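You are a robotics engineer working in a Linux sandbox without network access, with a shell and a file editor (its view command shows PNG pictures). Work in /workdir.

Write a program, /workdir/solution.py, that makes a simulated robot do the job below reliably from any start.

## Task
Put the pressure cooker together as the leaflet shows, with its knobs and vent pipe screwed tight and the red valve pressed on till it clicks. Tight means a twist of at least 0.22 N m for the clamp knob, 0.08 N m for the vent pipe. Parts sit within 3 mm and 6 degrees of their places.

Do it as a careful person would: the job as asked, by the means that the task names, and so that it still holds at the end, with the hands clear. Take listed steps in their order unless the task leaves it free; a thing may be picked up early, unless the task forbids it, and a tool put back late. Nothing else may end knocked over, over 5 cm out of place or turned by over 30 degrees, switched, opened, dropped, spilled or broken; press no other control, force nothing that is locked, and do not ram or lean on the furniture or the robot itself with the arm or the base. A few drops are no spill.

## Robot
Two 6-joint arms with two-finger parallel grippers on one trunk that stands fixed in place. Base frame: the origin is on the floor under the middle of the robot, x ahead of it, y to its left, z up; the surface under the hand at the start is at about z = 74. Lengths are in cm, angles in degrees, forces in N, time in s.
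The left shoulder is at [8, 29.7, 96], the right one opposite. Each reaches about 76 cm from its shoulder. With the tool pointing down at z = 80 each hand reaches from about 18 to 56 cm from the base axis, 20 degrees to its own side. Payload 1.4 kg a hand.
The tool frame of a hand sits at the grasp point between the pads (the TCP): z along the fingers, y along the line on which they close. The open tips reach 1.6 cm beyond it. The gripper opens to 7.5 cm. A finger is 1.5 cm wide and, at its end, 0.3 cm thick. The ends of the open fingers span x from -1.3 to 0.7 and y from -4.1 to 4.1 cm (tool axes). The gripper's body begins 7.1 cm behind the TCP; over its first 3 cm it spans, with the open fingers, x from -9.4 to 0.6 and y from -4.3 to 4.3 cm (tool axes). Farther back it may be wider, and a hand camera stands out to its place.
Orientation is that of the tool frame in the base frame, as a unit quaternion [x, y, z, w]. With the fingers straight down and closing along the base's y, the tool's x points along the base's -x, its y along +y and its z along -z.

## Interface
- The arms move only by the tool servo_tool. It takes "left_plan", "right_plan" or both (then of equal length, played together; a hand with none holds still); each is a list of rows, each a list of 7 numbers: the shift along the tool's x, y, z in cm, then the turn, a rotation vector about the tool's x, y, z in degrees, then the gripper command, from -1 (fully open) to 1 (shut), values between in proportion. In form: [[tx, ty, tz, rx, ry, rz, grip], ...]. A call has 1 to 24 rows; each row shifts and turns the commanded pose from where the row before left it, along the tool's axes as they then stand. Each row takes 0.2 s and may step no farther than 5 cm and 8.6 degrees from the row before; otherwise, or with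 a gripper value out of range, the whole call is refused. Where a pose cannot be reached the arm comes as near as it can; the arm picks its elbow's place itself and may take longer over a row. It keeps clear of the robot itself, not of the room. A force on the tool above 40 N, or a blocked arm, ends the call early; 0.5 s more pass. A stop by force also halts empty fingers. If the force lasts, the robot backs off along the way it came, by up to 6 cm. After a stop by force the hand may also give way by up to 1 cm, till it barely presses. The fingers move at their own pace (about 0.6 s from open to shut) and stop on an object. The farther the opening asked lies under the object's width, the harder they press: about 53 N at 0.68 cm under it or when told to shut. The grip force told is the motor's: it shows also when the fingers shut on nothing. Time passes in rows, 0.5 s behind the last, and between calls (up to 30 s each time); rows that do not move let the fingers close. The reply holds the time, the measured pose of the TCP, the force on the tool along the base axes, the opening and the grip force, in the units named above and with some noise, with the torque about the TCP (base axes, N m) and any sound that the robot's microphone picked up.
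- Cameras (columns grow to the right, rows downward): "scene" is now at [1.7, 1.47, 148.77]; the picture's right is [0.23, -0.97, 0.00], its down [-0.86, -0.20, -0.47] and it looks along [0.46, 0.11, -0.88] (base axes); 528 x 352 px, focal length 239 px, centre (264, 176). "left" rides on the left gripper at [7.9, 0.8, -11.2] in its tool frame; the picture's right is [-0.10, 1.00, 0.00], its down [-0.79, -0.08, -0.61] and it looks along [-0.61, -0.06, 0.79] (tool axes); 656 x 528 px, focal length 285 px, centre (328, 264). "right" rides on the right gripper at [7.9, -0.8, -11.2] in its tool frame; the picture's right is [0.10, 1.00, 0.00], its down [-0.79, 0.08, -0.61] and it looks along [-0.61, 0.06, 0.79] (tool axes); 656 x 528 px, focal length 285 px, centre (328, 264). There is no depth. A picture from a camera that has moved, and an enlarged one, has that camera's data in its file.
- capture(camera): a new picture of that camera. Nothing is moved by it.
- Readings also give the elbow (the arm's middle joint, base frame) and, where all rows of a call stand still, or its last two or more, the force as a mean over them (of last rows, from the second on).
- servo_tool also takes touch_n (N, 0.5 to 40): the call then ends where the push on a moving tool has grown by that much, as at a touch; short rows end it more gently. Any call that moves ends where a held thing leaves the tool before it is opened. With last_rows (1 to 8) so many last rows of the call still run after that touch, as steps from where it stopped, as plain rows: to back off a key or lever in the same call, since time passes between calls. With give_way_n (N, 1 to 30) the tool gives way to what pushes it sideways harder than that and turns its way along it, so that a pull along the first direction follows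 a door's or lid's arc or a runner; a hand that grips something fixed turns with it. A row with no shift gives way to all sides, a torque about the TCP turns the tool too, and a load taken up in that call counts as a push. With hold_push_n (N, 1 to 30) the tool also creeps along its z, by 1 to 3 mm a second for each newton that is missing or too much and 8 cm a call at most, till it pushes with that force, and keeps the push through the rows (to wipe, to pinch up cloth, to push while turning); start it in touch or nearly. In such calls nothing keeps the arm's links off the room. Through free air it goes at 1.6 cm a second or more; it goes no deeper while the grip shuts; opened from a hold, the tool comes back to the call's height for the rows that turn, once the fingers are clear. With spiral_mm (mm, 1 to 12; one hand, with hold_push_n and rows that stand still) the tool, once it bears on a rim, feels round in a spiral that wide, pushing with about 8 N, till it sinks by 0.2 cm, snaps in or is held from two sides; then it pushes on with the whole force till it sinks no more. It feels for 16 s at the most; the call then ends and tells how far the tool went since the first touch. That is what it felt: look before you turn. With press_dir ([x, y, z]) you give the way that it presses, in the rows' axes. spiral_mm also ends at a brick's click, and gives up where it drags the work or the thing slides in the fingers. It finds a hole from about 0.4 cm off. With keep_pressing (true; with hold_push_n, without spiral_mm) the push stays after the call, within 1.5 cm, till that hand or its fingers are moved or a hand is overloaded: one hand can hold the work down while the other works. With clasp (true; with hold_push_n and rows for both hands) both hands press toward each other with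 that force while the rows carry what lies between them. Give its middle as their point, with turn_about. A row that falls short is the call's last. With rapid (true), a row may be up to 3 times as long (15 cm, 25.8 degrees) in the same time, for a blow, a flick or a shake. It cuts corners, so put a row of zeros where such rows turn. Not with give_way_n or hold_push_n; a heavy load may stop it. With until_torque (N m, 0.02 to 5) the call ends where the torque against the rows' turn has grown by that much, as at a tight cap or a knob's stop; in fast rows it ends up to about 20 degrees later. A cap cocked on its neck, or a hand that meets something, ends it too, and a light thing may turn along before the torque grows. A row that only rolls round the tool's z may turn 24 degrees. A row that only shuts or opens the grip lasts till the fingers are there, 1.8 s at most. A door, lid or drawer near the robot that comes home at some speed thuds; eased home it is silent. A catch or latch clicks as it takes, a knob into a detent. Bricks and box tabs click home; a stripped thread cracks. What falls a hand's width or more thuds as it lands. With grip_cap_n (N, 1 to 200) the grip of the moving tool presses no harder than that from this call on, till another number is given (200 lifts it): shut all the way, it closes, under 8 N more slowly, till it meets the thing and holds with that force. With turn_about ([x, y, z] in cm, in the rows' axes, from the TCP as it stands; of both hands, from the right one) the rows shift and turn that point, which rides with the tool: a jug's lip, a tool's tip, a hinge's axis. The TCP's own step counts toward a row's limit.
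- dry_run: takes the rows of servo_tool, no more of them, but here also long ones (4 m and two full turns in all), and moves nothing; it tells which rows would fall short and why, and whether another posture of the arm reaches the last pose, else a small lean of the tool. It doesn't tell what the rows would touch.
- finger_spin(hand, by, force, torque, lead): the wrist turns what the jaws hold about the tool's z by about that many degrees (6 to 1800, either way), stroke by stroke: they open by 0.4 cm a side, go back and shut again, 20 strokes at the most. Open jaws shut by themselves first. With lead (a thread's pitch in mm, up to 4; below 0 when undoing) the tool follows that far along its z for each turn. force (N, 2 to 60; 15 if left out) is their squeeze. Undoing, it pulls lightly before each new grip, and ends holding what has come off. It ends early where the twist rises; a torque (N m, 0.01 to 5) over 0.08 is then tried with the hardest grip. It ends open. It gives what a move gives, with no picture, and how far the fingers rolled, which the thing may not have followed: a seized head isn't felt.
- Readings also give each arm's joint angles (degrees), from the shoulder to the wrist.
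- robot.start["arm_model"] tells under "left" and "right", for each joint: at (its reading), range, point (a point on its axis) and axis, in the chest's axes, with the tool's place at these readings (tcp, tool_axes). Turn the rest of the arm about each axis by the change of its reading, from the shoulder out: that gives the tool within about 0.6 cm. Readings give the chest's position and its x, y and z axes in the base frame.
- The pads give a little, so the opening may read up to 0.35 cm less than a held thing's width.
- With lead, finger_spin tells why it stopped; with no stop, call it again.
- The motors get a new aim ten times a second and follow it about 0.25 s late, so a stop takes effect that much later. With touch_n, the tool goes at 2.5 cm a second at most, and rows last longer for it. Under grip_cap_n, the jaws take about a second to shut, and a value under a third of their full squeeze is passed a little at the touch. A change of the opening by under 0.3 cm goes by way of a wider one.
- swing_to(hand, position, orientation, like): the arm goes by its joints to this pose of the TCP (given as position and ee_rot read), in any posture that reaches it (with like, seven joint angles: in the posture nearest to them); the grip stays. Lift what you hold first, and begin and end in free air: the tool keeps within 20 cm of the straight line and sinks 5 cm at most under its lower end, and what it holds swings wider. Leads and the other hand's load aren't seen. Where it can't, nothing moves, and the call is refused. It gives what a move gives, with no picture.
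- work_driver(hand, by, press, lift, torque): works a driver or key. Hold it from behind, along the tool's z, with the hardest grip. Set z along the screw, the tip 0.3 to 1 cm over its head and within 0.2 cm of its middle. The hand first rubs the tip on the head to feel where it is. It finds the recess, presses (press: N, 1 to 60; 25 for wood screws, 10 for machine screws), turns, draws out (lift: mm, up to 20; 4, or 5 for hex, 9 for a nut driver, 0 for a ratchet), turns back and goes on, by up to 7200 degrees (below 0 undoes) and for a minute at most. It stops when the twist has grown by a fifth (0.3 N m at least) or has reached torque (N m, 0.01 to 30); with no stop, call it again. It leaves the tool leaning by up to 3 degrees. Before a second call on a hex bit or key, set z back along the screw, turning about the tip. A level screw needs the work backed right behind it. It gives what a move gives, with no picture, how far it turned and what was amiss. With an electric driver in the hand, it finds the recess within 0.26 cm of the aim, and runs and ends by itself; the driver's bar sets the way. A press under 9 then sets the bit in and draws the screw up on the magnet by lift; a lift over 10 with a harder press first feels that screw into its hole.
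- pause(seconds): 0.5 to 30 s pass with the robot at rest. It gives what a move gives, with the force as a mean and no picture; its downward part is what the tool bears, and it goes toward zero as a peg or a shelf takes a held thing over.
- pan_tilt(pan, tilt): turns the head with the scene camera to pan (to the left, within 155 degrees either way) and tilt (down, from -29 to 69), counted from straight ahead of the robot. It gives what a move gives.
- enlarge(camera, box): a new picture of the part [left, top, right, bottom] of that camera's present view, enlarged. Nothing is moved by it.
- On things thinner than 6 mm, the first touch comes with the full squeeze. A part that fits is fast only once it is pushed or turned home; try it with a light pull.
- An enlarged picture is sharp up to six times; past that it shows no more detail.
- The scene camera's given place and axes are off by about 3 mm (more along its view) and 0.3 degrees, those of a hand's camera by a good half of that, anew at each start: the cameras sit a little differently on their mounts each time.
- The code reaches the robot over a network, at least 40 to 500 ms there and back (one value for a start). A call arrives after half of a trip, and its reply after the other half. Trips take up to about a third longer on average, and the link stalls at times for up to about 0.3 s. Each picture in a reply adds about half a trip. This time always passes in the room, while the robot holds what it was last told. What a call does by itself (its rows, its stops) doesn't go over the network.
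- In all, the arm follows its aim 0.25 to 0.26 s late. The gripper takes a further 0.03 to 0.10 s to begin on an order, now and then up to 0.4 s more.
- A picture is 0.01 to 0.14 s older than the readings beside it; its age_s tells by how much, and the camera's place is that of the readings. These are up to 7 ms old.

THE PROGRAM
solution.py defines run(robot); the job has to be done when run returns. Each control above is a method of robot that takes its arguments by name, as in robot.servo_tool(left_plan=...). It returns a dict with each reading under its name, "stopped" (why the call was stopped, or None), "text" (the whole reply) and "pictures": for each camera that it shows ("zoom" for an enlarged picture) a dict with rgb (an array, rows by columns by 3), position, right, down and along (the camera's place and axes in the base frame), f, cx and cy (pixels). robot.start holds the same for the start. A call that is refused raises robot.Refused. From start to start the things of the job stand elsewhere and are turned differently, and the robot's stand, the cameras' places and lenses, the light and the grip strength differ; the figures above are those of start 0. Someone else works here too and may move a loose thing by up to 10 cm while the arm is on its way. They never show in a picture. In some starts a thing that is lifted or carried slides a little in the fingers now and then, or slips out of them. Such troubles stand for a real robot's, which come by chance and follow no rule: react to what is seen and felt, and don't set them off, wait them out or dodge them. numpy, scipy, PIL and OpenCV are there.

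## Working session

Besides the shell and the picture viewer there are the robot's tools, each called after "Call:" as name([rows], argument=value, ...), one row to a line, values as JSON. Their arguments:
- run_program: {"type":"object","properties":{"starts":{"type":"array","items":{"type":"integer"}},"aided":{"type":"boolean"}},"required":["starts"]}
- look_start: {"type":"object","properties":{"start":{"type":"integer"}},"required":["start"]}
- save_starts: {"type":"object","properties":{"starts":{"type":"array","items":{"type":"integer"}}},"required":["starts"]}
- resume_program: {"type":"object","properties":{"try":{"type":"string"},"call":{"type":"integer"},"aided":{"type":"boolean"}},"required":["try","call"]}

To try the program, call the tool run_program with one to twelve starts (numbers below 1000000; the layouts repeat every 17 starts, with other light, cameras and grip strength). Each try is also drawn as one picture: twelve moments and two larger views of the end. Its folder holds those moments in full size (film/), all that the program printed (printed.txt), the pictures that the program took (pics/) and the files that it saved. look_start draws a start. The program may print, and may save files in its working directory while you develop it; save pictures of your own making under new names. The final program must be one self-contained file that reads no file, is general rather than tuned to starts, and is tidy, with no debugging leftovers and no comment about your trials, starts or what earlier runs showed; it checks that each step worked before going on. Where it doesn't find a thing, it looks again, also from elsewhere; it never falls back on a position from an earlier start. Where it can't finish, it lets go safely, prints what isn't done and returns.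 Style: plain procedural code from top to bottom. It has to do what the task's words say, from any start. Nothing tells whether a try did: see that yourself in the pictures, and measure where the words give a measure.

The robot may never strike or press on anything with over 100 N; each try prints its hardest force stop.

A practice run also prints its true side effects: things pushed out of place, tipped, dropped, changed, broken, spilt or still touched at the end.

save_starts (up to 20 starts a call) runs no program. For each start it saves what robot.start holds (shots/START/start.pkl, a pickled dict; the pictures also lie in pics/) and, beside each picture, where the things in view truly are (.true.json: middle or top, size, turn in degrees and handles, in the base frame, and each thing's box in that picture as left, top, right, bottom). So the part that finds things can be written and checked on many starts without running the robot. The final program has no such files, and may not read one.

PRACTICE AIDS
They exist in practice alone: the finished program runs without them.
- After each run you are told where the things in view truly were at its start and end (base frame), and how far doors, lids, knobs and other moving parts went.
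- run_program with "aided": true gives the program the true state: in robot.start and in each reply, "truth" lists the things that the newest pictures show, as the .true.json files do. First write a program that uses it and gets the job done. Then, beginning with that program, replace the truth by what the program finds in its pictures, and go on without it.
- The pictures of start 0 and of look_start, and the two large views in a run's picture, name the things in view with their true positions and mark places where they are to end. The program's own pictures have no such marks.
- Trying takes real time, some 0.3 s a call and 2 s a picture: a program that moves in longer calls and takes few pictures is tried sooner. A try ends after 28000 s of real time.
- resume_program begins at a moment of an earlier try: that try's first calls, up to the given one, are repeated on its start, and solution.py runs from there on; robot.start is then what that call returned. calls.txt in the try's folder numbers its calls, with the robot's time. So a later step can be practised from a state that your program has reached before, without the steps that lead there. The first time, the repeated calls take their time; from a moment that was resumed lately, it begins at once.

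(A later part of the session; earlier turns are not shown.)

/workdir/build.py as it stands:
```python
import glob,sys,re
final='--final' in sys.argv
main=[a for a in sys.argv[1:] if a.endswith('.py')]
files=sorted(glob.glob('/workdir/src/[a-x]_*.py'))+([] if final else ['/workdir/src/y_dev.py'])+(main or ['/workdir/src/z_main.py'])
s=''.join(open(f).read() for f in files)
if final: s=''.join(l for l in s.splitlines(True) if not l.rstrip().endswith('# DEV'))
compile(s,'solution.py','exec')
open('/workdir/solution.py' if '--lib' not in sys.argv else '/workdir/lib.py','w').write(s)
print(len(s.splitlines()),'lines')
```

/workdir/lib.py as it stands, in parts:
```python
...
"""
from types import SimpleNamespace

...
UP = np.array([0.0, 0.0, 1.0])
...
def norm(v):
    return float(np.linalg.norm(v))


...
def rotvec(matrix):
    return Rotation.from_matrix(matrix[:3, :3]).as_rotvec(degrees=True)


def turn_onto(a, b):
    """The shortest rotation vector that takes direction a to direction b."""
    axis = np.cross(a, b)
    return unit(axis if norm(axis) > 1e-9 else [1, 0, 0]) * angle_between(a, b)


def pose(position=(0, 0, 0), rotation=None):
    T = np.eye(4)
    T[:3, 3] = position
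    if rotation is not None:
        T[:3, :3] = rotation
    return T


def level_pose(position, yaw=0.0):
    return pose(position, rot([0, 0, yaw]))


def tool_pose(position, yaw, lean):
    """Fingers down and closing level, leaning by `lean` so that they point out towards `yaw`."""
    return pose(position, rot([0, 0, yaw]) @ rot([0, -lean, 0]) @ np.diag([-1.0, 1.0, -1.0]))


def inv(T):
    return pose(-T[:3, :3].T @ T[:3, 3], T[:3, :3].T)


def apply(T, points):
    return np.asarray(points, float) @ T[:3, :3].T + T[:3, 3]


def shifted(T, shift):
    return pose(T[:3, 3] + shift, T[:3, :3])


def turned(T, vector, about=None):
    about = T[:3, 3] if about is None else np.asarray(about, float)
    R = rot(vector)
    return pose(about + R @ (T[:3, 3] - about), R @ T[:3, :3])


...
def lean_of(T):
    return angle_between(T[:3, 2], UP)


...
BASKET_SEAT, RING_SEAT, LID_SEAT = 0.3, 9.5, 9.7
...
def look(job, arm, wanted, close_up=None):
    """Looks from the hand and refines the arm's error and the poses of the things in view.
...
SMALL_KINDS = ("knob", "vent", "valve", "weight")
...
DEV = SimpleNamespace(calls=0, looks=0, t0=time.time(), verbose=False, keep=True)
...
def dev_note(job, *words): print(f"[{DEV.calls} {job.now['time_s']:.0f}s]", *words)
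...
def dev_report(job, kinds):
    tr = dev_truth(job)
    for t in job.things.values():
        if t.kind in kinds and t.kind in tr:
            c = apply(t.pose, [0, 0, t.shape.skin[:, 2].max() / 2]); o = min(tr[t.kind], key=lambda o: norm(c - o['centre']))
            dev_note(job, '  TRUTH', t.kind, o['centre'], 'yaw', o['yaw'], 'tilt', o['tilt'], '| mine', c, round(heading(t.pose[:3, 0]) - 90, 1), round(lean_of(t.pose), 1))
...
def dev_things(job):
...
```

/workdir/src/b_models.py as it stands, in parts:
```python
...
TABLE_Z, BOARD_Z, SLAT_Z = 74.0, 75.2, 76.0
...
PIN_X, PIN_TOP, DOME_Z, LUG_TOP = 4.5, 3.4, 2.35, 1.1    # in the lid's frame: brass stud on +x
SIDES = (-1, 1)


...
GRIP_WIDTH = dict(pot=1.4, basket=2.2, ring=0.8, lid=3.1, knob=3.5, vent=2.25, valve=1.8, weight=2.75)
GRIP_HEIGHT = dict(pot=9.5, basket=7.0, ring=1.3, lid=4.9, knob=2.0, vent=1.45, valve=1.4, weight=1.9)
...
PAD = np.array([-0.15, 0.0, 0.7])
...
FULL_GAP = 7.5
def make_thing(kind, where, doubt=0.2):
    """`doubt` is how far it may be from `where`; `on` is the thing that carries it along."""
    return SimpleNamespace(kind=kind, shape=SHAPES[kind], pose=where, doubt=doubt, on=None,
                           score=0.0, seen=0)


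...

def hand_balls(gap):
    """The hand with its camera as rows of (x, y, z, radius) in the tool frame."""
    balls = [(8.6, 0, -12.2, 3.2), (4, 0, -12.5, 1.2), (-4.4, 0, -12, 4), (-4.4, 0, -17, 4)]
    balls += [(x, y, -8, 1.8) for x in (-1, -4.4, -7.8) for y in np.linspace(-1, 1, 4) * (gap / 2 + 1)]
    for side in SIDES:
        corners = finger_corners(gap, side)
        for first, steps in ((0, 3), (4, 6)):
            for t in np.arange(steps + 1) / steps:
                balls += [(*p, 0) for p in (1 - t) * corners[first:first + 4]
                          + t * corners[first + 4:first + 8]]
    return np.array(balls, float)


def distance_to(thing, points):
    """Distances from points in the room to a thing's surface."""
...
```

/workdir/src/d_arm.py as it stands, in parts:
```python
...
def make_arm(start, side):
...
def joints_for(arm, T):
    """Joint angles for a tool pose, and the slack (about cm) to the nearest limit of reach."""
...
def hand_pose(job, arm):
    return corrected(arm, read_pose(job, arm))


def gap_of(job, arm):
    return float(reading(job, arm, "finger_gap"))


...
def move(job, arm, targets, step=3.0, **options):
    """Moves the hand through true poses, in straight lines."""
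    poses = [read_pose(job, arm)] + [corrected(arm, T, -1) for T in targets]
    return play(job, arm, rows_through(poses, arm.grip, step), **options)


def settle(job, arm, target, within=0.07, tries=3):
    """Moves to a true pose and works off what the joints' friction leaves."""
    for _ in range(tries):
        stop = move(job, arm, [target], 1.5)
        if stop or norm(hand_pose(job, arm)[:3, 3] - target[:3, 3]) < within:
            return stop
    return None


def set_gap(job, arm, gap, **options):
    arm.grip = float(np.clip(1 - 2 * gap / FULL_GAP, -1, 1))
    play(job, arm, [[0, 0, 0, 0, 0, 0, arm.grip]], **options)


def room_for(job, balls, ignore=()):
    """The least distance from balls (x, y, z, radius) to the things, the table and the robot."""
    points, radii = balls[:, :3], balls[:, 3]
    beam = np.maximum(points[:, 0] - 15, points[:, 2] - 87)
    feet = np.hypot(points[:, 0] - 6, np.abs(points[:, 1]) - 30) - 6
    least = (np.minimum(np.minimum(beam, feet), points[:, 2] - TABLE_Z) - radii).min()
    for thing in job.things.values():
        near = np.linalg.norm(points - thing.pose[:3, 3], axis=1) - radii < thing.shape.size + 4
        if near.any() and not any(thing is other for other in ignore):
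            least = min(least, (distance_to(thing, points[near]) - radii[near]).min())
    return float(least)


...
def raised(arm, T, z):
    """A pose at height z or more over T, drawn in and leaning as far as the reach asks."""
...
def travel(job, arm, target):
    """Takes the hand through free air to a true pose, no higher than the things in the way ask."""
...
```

```bash
cd /workdir && python3 tab.py | head -220; cat tab.py; cat shots/0/pics/*scene.true.json | head -c 3000
```

```text
== 0 [30.44, 25.07, 101.17] [40.0, -29.93, 88.47] [13.1, 61.7] [-0.0, -0.01, 95.99] [  1.7    1.47 148.77] 238.8 284.9
    pressure cooker pot    [51.5, 5.1, 81.5] [25.6, 18.2, 12.6] -90.0 0 [75.2, 87.8]
    steamer basket         [40.5, -16.9, 79.1] [14.4, 14.4, 7.8] -90.0 0 [75.2, 83.0]
    sealing ring           [57.0, -28.9, 76.4] [17.2, 17.2, 0.8] -90.0 0 [76.0, 76.8]
    pressure cooker lid    [63.6, 38.0, 77.9] [24.0, 17.8, 5.5] -141.0 0 [75.2, 80.7]
    pressure weight        [43.5, 49.9, 75.4] [2.8, 2.8, 2.9] 179.0 90 [73.7, 77.0]
    clamp knob             [40.0, 34.2, 76.5] [3.6, 3.6, 2.6] 130.0 0 [75.2, 77.8]
    clamp knob             [34.2, 27.3, 76.5] [3.6, 3.6, 2.6] -5.0 0 [75.2, 77.8]
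    vent pipe              [31.2, 34.6, 76.0] [2.4, 2.3, 4.0] -17.0 0 [74.0, 78.0]
    safety valve           [44.4, 38.3, 76.1] [1.8, 1.8, 1.9] 61.0 0 [75.2, 77.1]
    draining board         [49.5, 3.1, 75.0] [88.0, 34.0, 2.0] -90.0 0 [74.0, 76.0]
== 1 [25.53, 10.0, 101.14] [25.74, -46.2, 101.03] [1.9, 50.1] [-0.0, -0.0, 96.01] [  3.09   0.26 150.2 ] 207.4 284.9
    pressure cooker pot    [55.0, -12.6, 81.5] [25.6, 18.2, 12.6] -90.0 0 [75.2, 87.8]
    steamer basket         [44.0, -34.6, 79.1] [14.4, 14.4, 7.8] -90.0 0 [75.2, 83.0]
    sealing ring           [60.5, -46.6, 76.4] [17.2, 17.2, 0.8] -90.0 0 [76.0, 76.8]
    pressure cooker lid    [59.5, 15.9, 77.9] [24.0, 17.8, 5.5] -90.0 0 [75.2, 80.7]
    pressure weight        [33.9, 10.5, 75.4] [2.8, 2.8, 2.9] -47.0 0 [74.0, 76.9]
    clamp knob             [34.8, 18.0, 75.5] [3.6, 3.6, 2.6] 47.0 12 [73.7, 77.2]
    clamp knob             [47.5, 30.7, 75.4] [3.6, 3.6, 2.6] -179.0 11 [73.8, 77.1]
    vent pipe              [36.8, 2.4, 77.2] [2.4, 2.3, 4.0] -43.0 0 [75.2, 79.2]
    safety valve           [34.0, 26.9, 75.0] [1.8, 1.8, 1.9] -29.0 0 [74.0, 75.9]
== 2 [29.98, 14.62, 101.18] [26.05, -8.48, 101.16] [3.2, 58.8] [-0.0, -0.01, 95.99] [  2.19   0.39 149.1 ] 271.8 284.9
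    pressure cooker pot    [55.0, 1.6, 81.5] [25.6, 18.2, 12.6] -90.0 0 [75.2, 87.8]
    steamer basket         [44.0, -20.4, 79.1] [14.4, 14.4, 7.8] -90.0 0 [75.2, 83.0]
    sealing ring           [60.5, -32.4, 76.4] [17.2, 17.2, 0.8] -90.0 0 [76.0, 76.8]
    pressure cooker lid    [59.5, 30.1, 77.9] [24.0, 17.8, 5.5] -90.0 0 [75.2, 80.7]
    pressure weight        [38.3, 36.4, 76.6] [2.8, 2.8, 2.9] -122.0 0 [75.2, 78.1]
    clamp knob             [40.0, 43.3, 76.5] [3.6, 3.6, 2.6] 18.0 0 [75.2, 77.8]
    clamp knob             [36.3, 21.4, 76.5] [3.6, 3.6, 2.6] 50.0 0 [75.2, 77.8]
    vent pipe              [39.4, 15.5, 77.2] [2.4, 2.3, 4.0] -22.0 0 [75.2, 79.2]
    safety valve           [37.5, 11.6, 76.1] [1.8, 1.8, 1.9] 140.0 0 [75.2, 77.1]
    draining board         [53.0, -0.4, 75.0] [88.0, 34.0, 2.0] -90.0 0 [74.0, 76.0]
== 3 [31.58, 23.79, 101.14] [27.06, -3.35, 101.21] [4.3, 56.9] [-0.0, 0.0, 96.02] [  2.38   0.53 149.33] 226.6 284.9
    pressure cooker pot    [58.6, 5.1, 81.5] [25.6, 18.2, 12.6] -90.0 0 [75.2, 87.8]
    steamer basket         [47.6, -16.9, 79.1] [14.4, 14.4, 7.8] -90.0 0 [75.2, 83.0]
    sealing ring           [64.1, -28.9, 76.4] [17.2, 17.2, 0.8] -90.0 0 [76.0, 76.8]
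    pressure cooker lid    [63.1, 33.6, 77.9] [24.0, 17.8, 5.5] -90.0 0 [75.2, 80.7]
    pressure weight        [37.5, 20.6, 75.4] [2.8, 2.8, 2.9] 90.0 0 [74.0, 76.9]
    clamp knob             [40.0, 31.0, 76.5] [3.6, 3.6, 2.6] -46.0 0 [75.2, 77.8]
    clamp knob             [39.7, 45.9, 76.5] [3.6, 3.6, 2.6] 64.0 0 [75.2, 77.8]
    vent pipe              [51.8, 49.8, 76.0] [2.4, 2.3, 4.0] 155.0 0 [74.0, 78.0]
    safety valve           [37.7, 13.6, 75.0] [1.8, 1.8, 1.9] 82.0 0 [74.0, 75.9]
    draining board         [56.6, 3.1, 75.0] [88.0, 34.0, 2.0] -90.0 0 [74.0, 76.0]
== 4 [29.62, 15.27, 101.22] [26.74, -5.55, 101.24] [2.8, 56.8] [0.0, 0.01, 96.0] [  2.41   0.35 149.33] 204.4 284.9
    pressure cooker pot    [51.5, 5.1, 81.5] [25.6, 18.2, 12.6] -90.0 0 [75.2, 87.8]
    steamer basket         [40.5, -16.9, 79.1] [14.4, 14.4, 7.8] -90.0 0 [75.2, 83.0]
    sealing ring           [57.0, -28.9, 76.4] [17.2, 17.2, 0.8] -90.0 0 [76.0, 76.8]
    pressure cooker lid    [56.0, 33.6, 77.9] [24.0, 17.8, 5.5] -90.0 0 [75.2, 80.7]
    pressure weight        [30.7, 20.6, 75.4] [2.8, 2.8, 2.9] -55.0 0 [74.0, 76.9]
    clamp knob             [35.8, 43.3, 76.5] [3.6, 3.6, 2.6] -54.0 0 [75.2, 77.8]
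    clamp knob             [33.3, 37.7, 76.5] [3.6, 3.6, 2.6] -52.0 0 [75.2, 77.8]
    vent pipe              [31.0, 30.3, 76.0] [2.4, 2.3, 4.0] -118.0 0 [74.0, 78.0]
    safety valve           [30.1, 1.2, 75.0] [1.8, 1.8, 1.9] -110.0 0 [74.0, 75.9]
    draining board         [49.5, 3.1, 75.0] [88.0, 34.0, 2.0] -90.0 0 [74.0, 76.0]
== 5 [31.53, 23.76, 101.16] [26.87, -4.88, 101.19] [1.5, 58.6] [-0.0, 0.0, 96.01] [  2.22   0.18 149.12] 255.4 284.9
    pressure cooker pot    [55.0, 1.6, 81.5] [25.6, 18.2, 12.6] -90.0 0 [75.2, 87.8]
    steamer basket         [44.0, -20.4, 79.1] [14.4, 14.4, 7.8] -90.0 0 [75.2, 83.0]
    sealing ring           [60.5, -32.4, 76.4] [17.2, 17.2, 0.8] -90.0 0 [76.0, 76.8]
    pressure cooker lid    [59.5, 30.1, 77.9] [24.0, 17.8, 5.5] -90.0 0 [75.2, 80.7]
    pressure weight        [44.8, 18.2, 76.6] [2.8, 2.8, 2.9] -157.0 0 [75.2, 78.1]
    clamp knob             [38.3, 41.8, 76.5] [3.6, 3.6, 2.6] -111.0 0 [75.2, 77.8]
    clamp knob             [34.8, 27.9, 75.5] [3.6, 3.6, 2.6] -4.0 12 [73.8, 77.1]
    vent pipe              [33.7, 36.1, 76.0] [2.4, 2.3, 4.0] -108.0 0 [74.0, 78.0]
    safety valve           [38.1, 34.4, 76.1] [1.8, 1.8, 1.9] -152.0 0 [75.2, 77.1]
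    draining board         [53.0, -0.4, 75.0] [88.0, 34.0, 2.0] -90.0 0 [74.0, 76.0]
== 6 [31.48, 23.96, 101.18] [39.95, -30.16, 88.46] [5.4, 62.9] [0.01, -0.01, 96.01] [  1.7    0.59 148.62] 227.8 284.9
    pressure cooker pot    [48.0, 8.6, 81.5] [25.6, 18.2, 12.6] -90.0 0 [75.2, 87.8]
    steamer basket         [37.0, -13.4, 79.1] [14.4, 14.4, 7.8] -90.0 0 [75.2, 83.0]
    sealing ring           [53.5, -25.4, 76.4] [17.2, 17.2, 0.8] -90.0 0 [76.0, 76.8]
    pressure cooker lid    [52.5, 37.1, 77.9] [24.0, 17.8, 5.5] -90.0 0 [75.2, 80.7]
    pressure weight        [27.5, 15.1, 75.4] [2.8, 2.8, 2.9] 175.0 0 [74.0, 76.9]
    clamp knob             [31.3, 45.5, 76.5] [3.6, 3.6, 2.6] 147.0 0 [75.2, 77.8]
    clamp knob             [27.6, 34.7, 75.6] [3.6, 3.6, 2.6] 125.0 51 [72.8, 78.4]
    vent pipe              [27.4, 26.1, 76.0] [2.4, 2.3, 4.0] -28.0 0 [74.0, 78.0]
    safety valve           [33.1, 32.4, 76.1] [1.8, 1.8, 1.9] 123.0 0 [75.2, 77.1]
    draining board         [46.0, 6.6, 75.0] [88.0, 34.0, 2.0] -90.0 0 [74.0, 76.0]
== 7 [29.59, 15.5, 101.16] [26.15, -45.77, 101.04] [-10.1, 45.9] [-0.01, 0.01, 96.0] [  3.34  -1.41 150.78] 245.4 284.9
    pressure cooker pot    [62.1, -5.5, 81.5] [25.6, 18.2, 12.6] -90.0 0 [75.2, 87.8]
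    steamer basket         [47.7, -27.5, 79.1] [14.4, 14.4, 7.8] -137.0 0 [75.2, 83.0]
    sealing ring           [67.6, -39.5, 76.4] [17.2, 17.2, 0.8] -90.0 0 [76.0, 76.8]
    pressure cooker lid    [66.6, 23.0, 77.9] [24.0, 17.8, 5.5] -90.0 0 [75.2, 80.7]
    pressure weight        [41.1, -18.2, 75.4] [2.8, 2.8, 2.9] -125.0 0 [74.0, 76.9]
    clamp knob             [46.6, 16.8, 76.5] [3.6, 3.6, 2.6] -85.0 0 [75.2, 77.8]
    clamp knob             [53.1, 37.7, 75.5] [3.6, 3.6, 2.6] -142.0 12 [73.7, 77.3]
    vent pipe              [50.4, 10.3, 77.2] [2.4, 2.3, 4.0] -158.0 0 [75.2, 79.2]
    safety valve           [43.6, 34.7, 76.1] [1.8, 1.8, 1.9] 90.0 0 [75.2, 77.1]
== 8 [23.19, 49.11, 101.04] [26.94, -4.76, 101.19] [2.6, 58.9] [-0.01, 0.02, 96.01] [  2.19   0.3  149.09] 220.3 284.9
    pressure cooker pot    [55.0, 1.6, 81.5] [25.6, 18.2, 12.6] -90.0 0 [75.2, 87.8]
    steamer basket         [44.0, -20.4, 79.1] [14.4, 14.4, 7.8] -90.0 0 [75.2, 83.0]
    sealing ring           [60.5, -32.4, 76.4] [17.2, 17.2, 0.8] -90.0 0 [76.0, 76.8]
    pressure cooker lid    [63.3, 38.7, 77.9] [24.0, 17.8, 5.5] -178.0 0 [75.2, 80.7]
    pressure weight        [40.6, 20.9, 76.6] [2.8, 2.8, 2.9] 45.0 0 [75.2, 78.1]
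    clamp knob             [38.3, 40.9, 76.5] [3.6, 3.6, 2.6] -4.0 0 [75.2, 77.8]
    clamp knob             [49.8, 24.6, 76.5] [3.6, 3.6, 2.6] -24.0 0 [75.2, 77.8]
    vent pipe              [34.7, 24.6, 76.0] [2.4, 2.3, 4.0] 160.0 0 [74.0, 78.0]
    safety valve           [42.8, 33.2, 76.1] [1.8, 1.8, 1.9] -147.0 0 [75.2, 77.1]
    draining board         [53.0, -0.4, 75.0] [88.0, 34.0, 2.0] -90.0 0 [74.0, 76.0]
== 9 [29.32, 15.98, 101.19] [25.48, -9.94, 101.18] [6.2, 59.6] [0.02, -0.01, 96.01] [  2.07   0.72 148.99] 261.5 284.9
    pressure cooker pot    [55.0, 1.6, 81.5] [25.6, 18.2, 12.6] -90.0 0 [75.2, 87.8]
    steamer basket         [44.0, -20.4, 79.1] [14.4, 14.4, 7.8] -90.0 0 [75.2, 83.0]
    sealing ring           [60.5, -32.4, 76.4] [17.2, 17.2, 0.8] -90.0 0 [76.0, 76.8]
    pressure cooker lid    [59.5, 30.1, 77.9] [24.0, 17.8, 5.5] -90.0 0 [75.2, 80.7]
    pressure weight        [37.6, 13.2, 76.6] [2.8, 2.8, 2.9] 57.0 0 [75.2, 78.1]
    clamp knob             [34.8, 27.4, 75.5] [3.6, 3.6, 2.6] -12.0 12 [73.7, 77.2]
    clamp knob             [42.5, 30.6, 76.5] [3.6, 3.6, 2.6] -90.0 0 [75.2, 77.8]
    vent pipe              [39.5, 45.0, 76.0] [2.4, 2.3, 4.0] 77.0 0 [74.0, 78.0]
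    safety valve           [33.8, -3.8, 75.0] [1.8, 1.8, 1.9] -147.0 0 [74.0, 75.9]
    draining board         [53.0, -0.4, 75.0] [88.0, 34.0, 2.0] -90.0 0 [74.0, 76.0]
== 10 [29.01, 16.55, 101.17] [25.94, -9.0, 101.18] [1.1, 58.9] [-0.0, -0.0, 96.02] [2.190e+00 1.400e-01 1.491e+02] 245.1 284.9
    pressure cooker pot    [55.0, 1.6, 81.5] [25.6, 18.2, 12.6] -90.0 0 [75.2, 87.8]
    steamer basket         [44.0, -20.4, 79.1] [14.4, 14.4, 7.8] -90.0 0 [75.2, 83.0]
    sealing ring           [60.5, -32.4, 76.4] [17.2, 17.2, 0.8] -90.0 0 [76.0, 76.8]
    pressure cooker lid    [59.5, 30.1, 77.9] [24.0, 17.8, 5.5] -90.0 0 [75.2, 80.7]
    pressure weight        [33.3, 33.0, 75.4] [2.8, 2.8, 2.9] -92.0 89 [73.4, 77.3]
    clamp knob             [46.6, 45.0, 75.6] [3.6, 3.6, 2.6] 74.0 50 [73.1, 78.1]
    clamp knob             [40.8, 21.7, 76.5] [3.6, 3.6, 2.6] 73.0 0 [75.2, 77.8]
    vent pipe              [34.4, 23.0, 76.0] [2.4, 2.3, 4.0] -50.0 0 [74.0, 78.0]
    safety valve           [33.9, -10.8, 75.0] [1.8, 1.8, 1.9] -8.0 0 [74.0, 75.9]
    draining board         [53.0, -0.4, 75.0] [88.0, 34.0, 2.0] -90.0 0 [74.0, 76.0]
== 11 [32.16, 39.38, 101.2] [39.95, -30.15, 88.46] [9.8, 62.7] [-0.0, 0.0, 96.02] [  1.65   1.08 148.64] 202.3 284.9
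    pressure cooker pot    [48.0, 8.6, 81.5] [25.6, 18.2, 12.6] -90.0 0 [75.2, 87.8]
    steamer basket         [37.0, -13.4, 79.1] [14.4, 14.4, 7.8] -90.0 0 [75.2, 83.0]
    sealing ring           [53.5, -25.4, 76.4] [17.2, 17.2, 0.8] -90.0 0 [76.0, 76.8]
    pressure cooker lid    [52.5, 37.1, 77.9] [24.0, 17.8, 5.5] -90.0 0 [75.2, 80.7]
    pressure weight        [29.3, 25.7, 76.6] [2.8, 2.8, 2.9] -44.0 0 [75.2, 78.1]
    clamp knob             [34.0, 57.7, 75.3] [3.6, 3.6, 2.6] 145.0 180 [74.0, 76.6]
    clamp knob             [40.4, 53.7, 75.3] [3.6, 3.6, 2.6] -130.0 0 [74.0, 76.6]
    vent pipe              [27.5, 14.4, 76.0] [2.4, 2.3, 4.0] -44.0 0 [74.0, 78.0]
    safety valve           [27.7, 45.4, 75.0] [1.8, 1.8, 1.9] 166.0 0 [74.0, 75.9]
    draining board         [46.0, 6.6, 75.0] [88.0, 34.0, 2.0] -90.0 0 [74.0, 76.0]
== 12 [33.6, 26.2, 101.2] [27.2, -2.41, 101.17] [5.6, 58.3] [0.01, 0.0, 96.01] [  2.22   0.66 149.16] 202.3 284.9
    pressure cooker pot    [56.1, 8.4, 81.5] [25.6, 18.2, 12.6] -90.0 0 [75.2, 87.8]
    steamer basket         [45.0, -13.6, 79.1] [14.4, 14.4, 7.8] -90.0 0 [75.2, 83.0]
    sealing ring           [61.4, -25.7, 76.4] [17.2, 17.2, 0.8] -90.0 0 [76.0, 76.8]
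    pressure cooker lid    [59.0, 48.3, 77.9] [24.0, 17.8, 5.5] -47.0 0 [75.2, 80.7]
    pressure weight        [33.8, 32.4, 75.4] [2.8, 2.8, 2.9] -92.0 90 [73.8, 77.0]
    clamp knob             [45.8, 34.4, 76.5] [3.6, 3.6, 2.6] -63.0 0 [75.2, 77.8]
    clamp knob             [47.9, 40.1, 76.5] [3.6, 3.6, 2.6] -148.0 0 [75.2, 77.8]
    vent pipe              [34.1, 42.2, 75.1] [2.4, 2.3, 4.0] 77.0 90 [73.5, 76.8]
    safety valve           [41.7, 18.0, 76.1] [1.8, 1.8, 1.9] -90.0 0 [75.2, 77.1]
    draining board         [54.1, 6.4, 75.0] [88.0, 34.0, 2.0] -90.0 0 [74.0, 76.0]
== 13 [30.23, 25.57, 101.15] [26.98, -4.26, 101.24] [6.4, 57.8] [0.02, -0.0, 96.0] [  2.27   0.78 149.22] 197.1 284.9
    pressure cooker pot    [58.6, 5.1, 81.5] [25.6, 18.2, 12.6] -90.0 0 [75.2, 87.8]
    steamer basket         [47.6, -16.9, 79.1] [14.4, 14.4, 7.8] -90.0 0 [75.2, 83.0]
    sealing ring           [64.1, -28.9, 76.4] [17.2, 17.2, 0.8] -90.0 0 [76.0, 76.8]
    pressure cooker lid    [68.3, 34.9, 77.9] [24.0, 17.8, 5.5] -40.0 0 [75.2, 80.7]
    pressure weight        [41.1, 28.8, 76.6] [2.8, 2.8, 2.9] -62.0 0 [75.2, 78.1]
    clamp knob             [41.4, 18.5, 76.5] [3.6, 3.6, 2.6] 129.0 0 [75.2, 77.8]
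    clamp knob             [44.3, 43.1, 76.5] [3.6, 3.6, 2.6] 149.0 0 [75.2, 77.8]
    vent pipe              [48.6, 46.5, 77.2] [2.4, 2.3, 4.0] 135.0 0 [75.2, 79.2]
    safety valve           [38.3, 14.8, 75.0] [1.8, 1.8, 1.9] -49.0 0 [74.0, 75.9]
    draining board         [56.6, 3.1, 75.0] [88.0, 34.0, 2.0] -90.0 0 [74.0, 76.0]
== 14 [29.32, 15.84, 101.18] [25.64, -9.46, 101.18] [2.3, 55.4] [0.0, 0.0, 96.01] [  2.57   0.3  149.51] 224.5 284.9
    pressure cooker pot    [62.1, 1.6, 81.5] [25.6, 18.2, 12.6] -90.0 0 [75.2, 87.8]
    steamer basket         [47.4, -22.8, 79.1] [14.4, 14.4, 7.8] 42.0 0 [75.2, 83.0]
    sealing ring           [67.6, -32.4, 76.4] [17.2, 17.2, 0.8] -90.0 0 [76.0, 76.8]
    pressure cooker lid    [66.6, 30.1, 77.9] [24.0, 17.8, 5.5] -90.0 0 [75.2, 80.7]
    pressure weight        [43.4, 23.1, 76.6] [2.8, 2.8, 2.9] -53.0 0 [75.2, 78.1]
    clamp knob             [43.1, 38.5, 76.5] [3.6, 3.6, 2.6] 64.0 1 [75.2, 77.8]
    clamp knob             [49.0, 18.7, 76.5] [3.6, 3.6, 2.6] 77.0 0 [75.2, 77.8]
    vent pipe              [52.4, 45.6, 76.0] [2.4, 2.3, 4.0] -58.0 0 [74.0, 78.0]
    safety valve           [45.2, 13.6, 76.1] [1.8, 1.8, 1.9] 0.0 0 [75.2, 77.1]
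    draining board         [60.1, -0.4, 75.0] [88.0, 34.0, 2.0] -90.0 0 [74.0, 76.0]
== 15 [32.71, 22.16, 101.17] [26.39, -6.91, 101.2] [8.2, 61.3] [0.01, -0.01, 96.0] [  1.84   0.93 148.8 ] 243.6 284.9
    pressure cooker pot    [51.5, 5.1, 81.5] [25.6, 18.2, 12.6] -90.0 0 [75.2, 87.8]
    steamer basket         [40.5, -16.9, 79.1] [14.4, 14.4, 7.8] -90.0 0 [75.2, 83.0]
    sealing ring           [57.0, -28.9, 76.4] [17.2, 17.2, 0.8] -90.0 0 [76.0, 76.8]
    pressure cooker lid    [56.0, 33.6, 77.9] [24.0, 17.8, 5.5] -90.0 0 [75.2, 80.7]
    pressure weight        [34.7, 19.2, 76.6] [2.8, 2.8, 2.9] -180.0 0 [75.2, 78.1]
    clamp knob             [33.8, 48.6, 75.4] [3.6, 3.6, 2.6] -44.0 10 [73.7, 77.2]
    clamp knob             [31.3, 29.3, 75.5] [3.6, 3.6, 2.6] -87.0 12 [73.8, 77.1]
    vent pipe              [43.8, 49.1, 76.0] [2.4, 2.3, 4.0] -51.0 0 [74.0, 78.0]
    safety valve           [30.3, -4.2, 75.0] [1.8, 1.8, 1.9] -30.0 0 [74.0, 75.9]
    draining board         [49.5, 3.1, 75.0] [88.0, 34.0, 2.0] -90.0 0 [74.0, 76.0]
== 16 [23.56, 48.82, 101.18] [26.29, -7.66, 101.17] [-7.9, 61.3] [0.01, -0.01, 95.99] [  1.85  -0.89 148.8 ] 240.4 284.9
    pressure cooker pot    [62.1, 1.6, 81.5] [25.6, 18.2, 12.6] -90.0 0 [75.2, 87.8]
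    steamer basket         [47.0, -20.1, 79.1] [14.4, 14.4, 7.8] 124.0 0 [75.2, 83.0]
    sealing ring           [67.6, -32.4, 76.4] [17.2, 17.2, 0.8] -90.0 0 [76.0, 76.8]
    pressure cooker lid    [66.6, 30.1, 77.9] [24.0, 17.8, 5.5] -90.0 0 [75.2, 80.7]
    pressure weight        [44.3, 20.6, 76.6] [2.8, 2.8, 2.9] 98.0 0 [75.2, 78.1]
    clamp knob             [45.8, 38.2, 76.5] [3.6, 3.6, 2.6] -112.0 0 [75.2, 77.8]
    clamp knob             [49.6, 30.6, 76.5] [3.6, 3.6, 2.6] -90.0 0 [75.2, 77.8]
    vent pipe              [41.6, 16.1, 76.0] [2.4, 2.3, 4.0] -104.0 0 [74.0, 78.0]
    safety valve           [40.7, 24.2, 75.0] [1.8, 1.8, 1.9] 63.0 0 [74.0, 75.9]
    draining board         [60.1, -0.4, 75.0] [88.0, 34.0, 2.0] -90.0 0 [74.0, 76.0]
import json,pickle,glob,sys
for s in sorted(int(x.split('/')[1]) for x in glob.glob('shots/*')):
    d=pickle.load(open(f'shots/{s}/start.pkl','rb'))
    t=json.load(open(f'shots/{s}/pics/000_scene.true.json'))['things']
    print('==',s,d['left_position'],d['right_position'],d['head pan, tilt'],d['chest position'],d['pictures']['scene']['position'], d['pictures']['scene']['f'],d['pictures']['left']['f'])
    for o in t: print('   ',o['name'].ljust(22),o['centre'],o['size'],o['yaw'],o['tilt'],o['foot_top_z'])
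{"time_s": 0.0, "things": [{"name": "pressure cooker pot", "centre": [51.5, 5.1, 81.5], "size": [25.6, 18.2, 12.6], "yaw": -90.0, "tilt": 0, "foot_top_z": [75.2, 87.8], "box": [250, 116, 325, 171]}, {"name": "steamer basket", "centre": [40.5, -16.9, 79.1], "size": [14.4, 14.4, 7.8], "yaw": -90.0, "tilt": 0, "foot_top_z": [75.2, 83.0], "box": [324, 166, 371, 209]}, {"name": "sealing ring", "centre": [57.0, -28.9, 76.4], "size": [17.2, 17.2, 0.8], "yaw": -90.0, "tilt": 0, "foot_top_z": [76.0, 76.8], "box": [357, 137, 405, 178]}, {"name": "pressure cooker lid", "centre": [63.6, 38.0, 77.9], "size": [24.0, 17.8, 5.5], "yaw": -141.0, "tilt": 0, "foot_top_z": [75.2, 80.7], "box": [205, 92, 233, 135]}, {"name": "pressure weight", "centre": [43.5, 49.9, 75.4], "size": [2.8, 2.8, 2.9], "yaw": 179.0, "tilt": 90, "foot_top_z": [73.7, 77.0]}, {"name": "clamp knob", "centre": [40.0, 34.2, 76.5], "size": [3.6, 3.6, 2.6], "yaw": 130.0, "tilt": 0, "foot_top_z": [75.2, 77.8], "box": [194, 156, 205, 167]}, {"name": "clamp knob", "centre": [34.2, 27.3, 76.5], "size": [3.6, 3.6, 2.6], "yaw": -5.0, "tilt": 0, "foot_top_z": [75.2, 77.8], "box": [207, 173, 218, 185]}, {"name": "vent pipe", "centre": [31.2, 34.6, 76.0], "size": [2.4, 2.3, 4.0], "yaw": -17.0, "tilt": 0, "foot_top_z": [74.0, 78.0], "box": [186, 180, 194, 189]}, {"name": "safety valve", "centre": [44.4, 38.3, 76.1], "size": [1.8, 1.8, 1.9], "yaw": 61.0, "tilt": 0, "foot_top_z": [75.2, 77.1]}, {"name": "draining board", "centre": [49.5, 3.1, 75.0], "size": [88.0, 34.0, 2.0], "yaw": -90.0, "tilt": 0, "foot_top_z": [74.0, 76.0], "box": [159, 112, 419, 231]}]}
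```

View /workdir/start0/pics/000_scene.png

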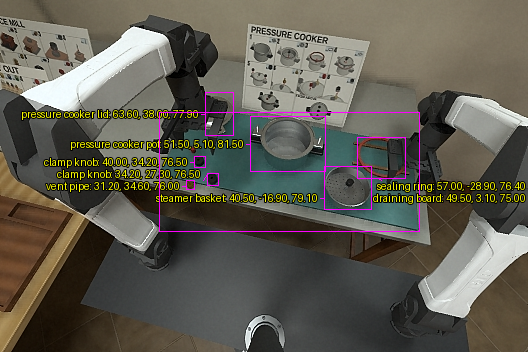

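```bash
cd /workdir && cat > src/f_hand.py <<'EOF'


# ---------------------------------------------------------------- gripping and setting down

SPINS = np.arange(-180, 180, 7.5)
LEANS = np.arange(0, 51, 5.0)


class Lost(Exception):
    """A thing is not where it was thought to be."""


def grip_on(kind, spin, lean):
    """The tool's pose in a thing's own frame, with a pad on either side of where it is held."""
    T = tool_pose((0, 0, 0), spin, lean)
    point = GRIP_HEIGHT[kind] * UP - (RING_RADIUS * T[:3, 1] if kind == "ring" else 0)
    return shifted(T, point - T[:3, :3] @ PAD)


def ease_of(job, arm, T, gap, ignore, rise=4.0):
    """How well a tool pose and the way down to it suit the arm; below 0 they do not."""
    slack = min(joints_for(arm, shifted(T, z * UP))[1] for z in (0, rise)) - 0.6
    if slack < 0:
        return slack - 1
    floor = [t for t in job.things.values() if t.kind == "board"]
    balls = hand_balls(gap)
    balls = np.c_[apply(T, balls[:, :3]), balls[:, 3]]
    bulk = balls[:, 3] > 0
    beside = room_for(job, np.vstack([balls, balls + [0, 0, 2, 0]]), [*ignore, *floor], table=False)
    below = room_for(job, balls + np.outer(~bulk, [0, 0, 1.2, 0]), [t for t in job.things.values() if t.kind != "board"])
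    return min(0.6 * slack, beside - 0.35, below - 0.6, 1.0) + 0.01 * min(slack, 8)


def ease_table(job, arm, thing, where, gap, leans=LEANS, ignore=(), rise=4.0):
    """The ease of each grip (spin by lean) on a thing that stands at `where`."""
    return np.array([[ease_of(job, arm, where @ grip_on(thing.kind, spin, lean), gap,
                              [thing, *ignore], rise) for lean in leans] for spin in SPINS])


def opening_for(kind, spare=0.7):
    return min(FULL_GAP, GRIP_WIDTH[kind] + 2 * spare)


def near(thing, extra=1.0):
    """The corners of a box round a thing, for an enlarged picture."""
    skin = apply(thing.pose, thing.shape.skin)
    return np.array([np.where(corner, skin.max(0) + extra, skin.min(0) - extra)
                     for corner in np.ndindex(2, 2, 2)])


def holds(job, arm):
    return abs(gap_of(job, arm) - GRIP_WIDTH[arm.held.kind] + 0.1) < 0.4


def let_go(job, arm, spare=0.7):
    if arm.held:
        arm.held.doubt = 0.2
    thing, arm.held = arm.held, None
    set_gap(job, arm, gap_of(job, arm) + 2 * spare)
    return thing


def rise(job, arm, height):
    here = hand_pose(job, arm)
    return move(job, arm, [raised(arm, here, here[2, 3] + height)], 1.5)


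def pick(job, arm, thing, grip):
    """Takes a thing with the given grip and lifts it clear."""
    small = thing.kind in SMALL_KINDS
    set_gap(job, arm, opening_for(thing.kind))
    travel(job, arm, raised(arm, thing.pose @ grip, (thing.pose @ grip)[2, 3] + 5))
    for height in (2.5 + (thing.kind == "vent"), 0):
        thing.doubt = max(thing.doubt, 0.4)
        if not look(job, arm, [thing], near(thing) if small else None):
            raise Lost(thing)
        if settle(job, arm, shifted(thing.pose @ grip, height * UP), touch_n=12):
            rise(job, arm, 5)
            raise Lost(thing)
    if look(job, arm, [thing]):
        settle(job, arm, thing.pose @ grip, within=0.15, touch_n=12)
    dev_report(job, [thing.kind])  # DEV
    before = hand_pose(job, arm)
    set_gap(job, arm, 0)
    arm.held, arm.hold = thing, inv(before) @ thing.pose
    arm.hold[1, 3] = inv(grip)[1, 3]
    thing.on, thing.doubt = None, 0.25
    rise(job, arm, 3)
    dev_note(job, "picked", thing.kind, "gap", gap_of(job, arm))  # DEV
    check_hold(job, arm)


def check_hold(job, arm):
    """Makes sure that the thing is still in the fingers, and sees how it lies there."""
    thing = arm.held
    for doubt in (0.25, 0.6):
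        thing.doubt = doubt
        if holds(job, arm) and look(job, arm, [thing]):
            dev_note(job, "hold", inv(arm.hold)[:3, 3], "lean", 180 - lean_of(inv(arm.hold)))  # DEV
            return
    raise Lost(thing)


def upright_at(seat, like):
    """The seat's pose, spun about its axis to come as near as it can to the pose `like`."""
    return shifted(turned(like, turn_onto(like[:3, 2], seat[:3, 2])), seat[:3, 3] - like[:3, 3])


def line_up(job, arm, base, seat, height, within=0.08):
    """Holds the thing at a height over its seat on the base, by sight."""
    thing = arm.held
    for attempt in range(5):
        goal = shifted(base.pose @ seat, height * UP)
        if thing.kind != "lid":
            goal = upright_at(goal, thing.pose)
        miss = thing.pose[:3, 3] - goal[:3, 3]
        dev_note(job, "line_up", thing.kind, height, "miss", miss, rotvec(thing.pose @ inv(goal)))  # DEV
        if attempt and norm(miss[:2]) < within and abs(miss[2]) < 0.3 and norm(rotvec(thing.pose @ inv(goal))) < 1.5:
            return
        settle(job, arm, goal @ inv(arm.hold), touch_n=8)
        base.doubt = max(base.doubt, 0.2)
        if not holds(job, arm):
            raise Lost(thing)
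        if not look(job, arm, [thing, base], near(thing, 1.5) if thing.kind in SMALL_KINDS else None):
            check_hold(job, arm)
            raise Lost(base)
EOF
python3 - <<'EOF'
import re
p='/workdir/src/d_arm.py'; s=open(p).read()
s=s.replace('''def settle(job, arm, target, within=0.07, tries=3):
    """Moves to a true pose and works off what the joints' friction leaves."""
    for _ in range(tries):
        stop = move(job, arm, [target], 1.5)''','''def settle(job, arm, target, within=0.07, tries=3, **options):
    """Moves to a true pose and works off what the joints' friction leaves."""
    for _ in range(tries):
        stop = move(job, arm, [target], 1.5, **options)''')
s=s.replace('''def room_for(job, balls, ignore=()):''','''def room_for(job, balls, ignore=(), table=True):''')
s=s.replace('''    least = (np.minimum(np.minimum(beam, feet), points[:, 2] - TABLE_Z) - radii).min()''','''    least = (np.min([beam, feet] + [points[:, 2] - TABLE_Z] * table, axis=0) - radii).min()''')
open(p,'w').write(s)
p='/workdir/src/b_models.py'; s=open(p).read()
s=s.replace("SIDES = (-1, 1)\n","RING_RADIUS = 8.2\nSIDES = (-1, 1)\n")
s=s.replace("def hand_balls(gap):","@lru_cache(maxsize=64)\ndef hand_balls(gap):")
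open(p,'w').write(s)
p='/workdir/src/a_geom.py'; s=open(p).read()
s=s.replace("from types import","from functools import lru_cache\nfrom types import")
open(p,'w').write(s)
EOF
cat > src/x1_main.txt <<'EOF'
EOF
rm src/x1_main.txt; mkdir -p exp; cat > exp/t_plan.py <<'EOF'
import sys,pickle,json,time; sys.path.insert(0,'/workdir')
from lib import *
def mkjob(s):
    st=pickle.load(open(f'/workdir/shots/{s}/start.pkl','rb'))
    st['truth']=json.load(open(f'/workdir/shots/{s}/pics/000_scene.true.json'))['things']
    job=SimpleNamespace(robot=None,now=st,arms={k:make_arm(st,k) for k in('left','right')})
    job.things=dev_things(job); return job
def show(E):
    for j,l in enumerate(LEANS):
        print('%3d '%l+''.join('.' if e<-1 else 'x' if e<0 else str(min(9,int(e*9))) for e in E[:,j]))
if __name__=='__main__':
    job=mkjob(int(sys.argv[1])); L=job.arms['left'];R=job.arms['right']
    for n,t in job.things.items():
        if n in('pot','board'): continue
        t0=time.time(); E=ease_table(job,R if n in('ring','basket') else L,t,t.pose,opening_for(t.kind)); print(n,t.pose[:3,3],time.time()-t0); show(E)
EOF
python3 build.py --lib && python3 exp/t_plan.py 4
```

```text
963 lines
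basket [ 40.5 -16.9  75.2] 0.6020627021789551
  0 ...........49999999999999999999999999999999.....
  5 ...........19999999999999999999999999999997.....
 10 ............8999999999999999999999999999993.....
 15 ............4999999999999999999999999999990.....
 20 ............099999999999999999999999999996......
 25 .............79999999999999999999999999992......
 30 .............2999999999999999999999999998.......
 35 ..............999999999999999999999999994.......
 40 ..............49999999999999999999999999........
 45 ...............9999999999999999999999995........
 50 ...............599999999999999999999999.........
ring [ 57.  -28.9  76. ] 0.3430600166320801
  0 .........399999999994...........................
  5 .........09999999999993.........................
 10 ..........999999999999983.......................
 15 ..........79999999999999983.....................
 20 ..........3999999999999999971...................
 25 ...........9999899999999999993..................
 30 ...........8755x266999999999993.................
 35 ...........4xx1xxxx2999999999991................
 40 ..............x.x..x999999999997................
 45 ....................7999999999990...............
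 50 ....................xxxxxxx289994...............
lid [56.  33.6 75.2] 0.33468103408813477
  0 .........499741....................147995.......
  5 .........298654210..............012356893.......
 10 ..........5566666666666666666666666666550.......
 15 ..........034689999999999999999999986530........
 20 ............36999999999999999999999973..........
 25 ............16999999999999999999999972..........
 30 .............699999999999999999996106...........
 35 .............59999999999999999996xx.0...........
 40 .............49999999999999999991x..x...........
 45 .............2999999999999999999x...............
 50 ..............999999999999999997x...............
weight [30.7 20.6 74. ] 0.39602136611938477
  0 .....334444444444444467999764444444433..........
  5 ......33333333333444557999755444333333..........
 10 ......2333333333334455789875544333333...........
 15 .......223333333333455521255543333322...........
 20 .......222333222223452xxxxx254333222............
 25 ........2222222222233xx...xx33322222............
 30 ........222222222223x.......x322222.............
 35 .........22222222222x.......x322222.............
 40 .........0x.x2222220.........02222..............
 45 .............x22220..........x3221..............
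 50 .............xxxxx...........xxxx...............
knob0 [35.8 43.3 75.2] 0.5431218147277832
  0 ...........199998878998899999999999999999985....
  5 ............89999988998899999999999999999981....
 10 ............4999998899888999999999999999997.....
 15 ............0999999899877899999999999999974.....
 20 .............699999999876799999999999999860.....
 25 .............19999999976568999999999999975......
 30 ..............7999999975457999999999999851......
 35 ..............299999997434589999999999974.......
 40 ...............89999996433468999612999751.......
 45 ...............29999996422336999xxx39853........
 50 ................9999996411114788x..xxxxx........
knob1 [33.3 37.7 75.2] 0.6456809043884277
  0 ..........399999998899878899999999999999885.....
  5 ...........99999998899888999999999999999981.....
 10 ...........5999999889998999999999999999997......
 15 ...........1999998789998999999999999999993......
 20 ............69998767999999999999999999998.......
 25 ............19997656899999999999999999993.......
 30 .............798655689854589999999999999........
 35 .............19754458940x049999999999993........
 40 ..............654335860xxx0589999999998.........
 45 ...............3333583xxxxx12589990x292.........
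 50 ...............1112581xx.....04991..xx..........
vent [31.  30.3 74. ] 0.555056095123291
  0 ........xxx0000000000135753100000000000xx.......
  5 ........xxxxxxxxxx0001347431000xxxxxxxxxx.......
 10 .........xxxxxxxxx0001246421000xxxxxxxxx........
 15 .........xxxxxxxxxx00124442100xxxxxxxxxx........
 20 ..........xxxxxxxxx0110xxx0110xxxxxxxxx.........
 25 ..........xxxxxxxxxx0xx...xx0xxxxxxxxxx.........
 30 ...........xxxxxxxxx0x.....x0xxxxxxxxx..........
 35 ............xxxxxxxxx.......xxxxxxxxxx..........
 40 ............xxxxxxxxx.......xxxxxxxxx...........
 45 .............xxxxxxx.........xxxxxxx............
 50 .............xxxxxxx.........xxxxxxx............
valve [30.1  1.2 74. ] 0.704944372177124
  0 ..76432211111112234579999999754321..............
  5 ..14543211111111234568999998653211..............
 10 ...xx4321100111223356885458864321...............
 15 .....x3211001112223464xxxxx464321...............
 20 .....x422100011222343xx...xx34321...............
 25 ......43211001122334xx.....xx432................
 30 ......33211000112332x.......x132................
 35 ......3332100011234x.........x3.................
 40 .....x4332110001234x.........x3.................
 45 .....xxxxxxxx001123x.........x0.................
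 50 ............xxxxxxxx.........x..................
```

```bash
cd /workdir && python3 - <<'EOF'
p='/workdir/src/f_hand.py'; s=open(p).read()
a=s.index('    floor = [t for t in'); b=s.index('def ease_table')
s=s[:a]+'''    balls = hand_balls(gap)
    balls = np.c_[apply(T, balls[:, :3]), balls[:, 3]]
    bulk, fingers = balls[balls[:, 3] > 0], balls[balls[:, 3] == 0]
    board = job.things["board"]
    beside = room_for(job, np.vstack([fingers, fingers + [0, 0, 2, 0]]), [*ignore, board], table=False)
    below = min(distance_to(board, fingers[:, :3]).min(), fingers[:, 2].min() - TABLE_Z)
    return min(0.6 * slack, room_for(job, bulk, ignore) - 0.6, beside - 0.3, 4 * below - 0.4,
               1.0) + 0.01 * min(slack, 8)


'''+s[b:]
open(p,'w').write(s)
EOF
python3 build.py --lib; cat > exp/t_seat.py <<'EOF'
from t_plan import *
job=mkjob(14); L=job.arms['left'];R=job.arms['right']
pot=job.things['pot']; lid=job.things['lid']
for k in list(job.things):
    if k not in('pot','lid','board'): job.things.pop(k)
for xy in [(51.4,6.8),(51.4,3),(48,5)]:
    pot.pose=level_pose([*xy,75.2]); lid.pose=pot.pose@pose([0,0,LID_SEAT])
    print('=====',xy,'        spin -180 ... 0 at col 28')
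    for n,kind,seat in [('far stud','knob',[0,-10.4,1.1]),('near stud','knob',[0,10.4,1.1]),('brass','vent',[4.5,0,2.35]),('valve','valve',[-4.5,0,2.35]),('weight','weight',[4.5,0,4.0])]:
        t=make_thing(kind,lid.pose@pose(seat)); print(n); show(ease_table(job,L,t,t.pose,opening_for(kind,.4),ignore=[lid] if kind=='knob' else [],rise=3)[:,:])
EOF
cd exp && python3 t_seat.py | grep -v '\.\{48\}'
```

```text
964 lines
===== (51.4, 6.8)         spin -180 ... 0 at col 28
far stud
 30 ...............147898752........................
 35 .............1799999999983......................
 40 ............299999999999994.....................
 45 ............9999999999999991....................
 50 ...........49999779999999997....................
near stud
  0 ......198631.....................14689..........
  5 .......44433322100.........00122333444..........
 10 .........135789999999999999999987531............
 15 ..........3799999999999999999999962.............
 20 ..........2899999999999999999999970.............
 25 ..........099999999999999999999997..............
 30 ...........99999999999999999999997..............
 35 ...........99999999999999999999997..............
 40 ...........89999999999999999999995..............
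 45 ...........79999999999999999999994..............
 50 ...........59999999999999999999761..............
brass
 25 ..................001111........................
 30 ...............xxxx01111111.....................
 35 ..............0xxxxx011111110...................
 40 .............01xxxxxx0111110x...................
 45 .............11xxxxxxx0121xxxx..................
 50 ............111xxxxxxxxx2xxxxx..................
valve
  0 .....1111.......................01110...........
  5 .....11111100...............00111111............
 10 ........1111111111111111111111111...............
 15 ........0000001111111111111111100...............
 20 .........000000011111111111110000...............
 25 .........00000001111111111110000................
 30 .........00000011111111111110000................
 35 .........00001111111111111111000................
 40 .........x0011111111111111111100................
 45 .........x0111111111111111111110................
 50 .........01111111111111111111110................
weight
 30 ................1478999752......................
 35 ...............4457999999972....................
 40 ..............344568999999992...................
 45 .............3334568999999998...................
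 50 .............33334568999999983..................
===== (51.4, 3)         spin -180 ... 0 at col 28
far stud
 35 ...............15789863.........................
 40 .............179999999994.......................
 45 ............19999999999995......................
 50 ............899977999999992.....................
near stud
  0 ......641.........................0253..........
 10 ...........0233333333333333333310...............
 15 ...........4689999999999999999762...............
 20 ..........07999999999999999999994...............
 25 ..........09999999999999999999996...............
 30 ...........9999999999999999999997...............
 35 ...........9999999999999999999998...............
 40 ...........9999999999999999999998...............
 45 ...........9999999999999999999997...............
 50 ...........9999999999999999999966...............
brass
 30 .................xx011110.......................
 35 ...............xxxxx0111111.....................
 40 ..............0xxxxxx0111110....................
 45 .............11xxxxxxxx111xxx...................
 50 ............011xxxxxxxxx2xxxx...................
valve
  0 ....1..............................1............
 15 ..........00000000111111111100..................
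 20 ..........00000000011111111000..................
 25 .........0000000001111111100000.................
 30 .........0000000111111111110000.................
 35 .........0000011111111111111000.................
 40 .........x000111111111111111100.................
 45 .........x011111111111111111110.................
 50 .........0111111111111111111110.................
weight
 30 ...................1110.........................
 35 ................4579999961......................
 40 ..............2345689999995.....................
 45 .............133446899999995....................
 50 .............3333456899999991...................
===== (48, 5)         spin -180 ... 0 at col 28
far stud
 25 ...............02444431.........................
 30 .............3899999999950......................
 35 ............699999999999981.....................
 40 ...........5999999999999998.....................
 45 ..........199999999999999994....................
 50 ..........599999779999999999....................
near stud
  0 ......699999975320........024579999995..........
  5 ......39999999999999999999999999999992..........
 10 ......1899999999999999999999999999997...........
 15 .......369999999999999999999999999962...........
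 20 ........2899999999999999999999999972............
 25 .........59999999999999999999999995.............
 30 .........39999999999999999999999992.............
 35 ..........999999999999999999999999..............
 40 ..........899999999999999999999997..............
 45 ..........699999999999999999999994..............
 50 ..........299999999999999999999760..............
brass
 20 .................x111110........................
 25 ..............0xxx0111111110....................
 30 .............00xxxx0111111110...................
 35 ............001xxxxx111111110x..................
 40 ...........0011xxxxxx1111110xx..................
 45 ...........1111xxxxxxx0121xxxx..................
 50 ...........1111xxxxxxxxx2xxxxx..................
valve
  0 ....111111110..............010xx0111............
  5 ....11111111111111111111111111111111............
 10 ....01111111111111111111111111111110............
 15 ......0000011111111111111111111000..............
 20 .......00000011111111111111111000...............
 25 .......x0000011111111111111110000...............
 30 ........x00011111111111111111000................
 35 ........x00011111111111111111000................
 40 ........xx0111111111111111111100................
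 45 ........x01111111111111111111100................
 50 .........0111111111111111111111.................
weight
 25 ...............13678998642......................
 30 .............044567999999972....................
 35 ............04445679999999993...................
 40 ............443445799999999990..................
 45 ............443345689999999994..................
 50 ...........2443334568999999986..................
```

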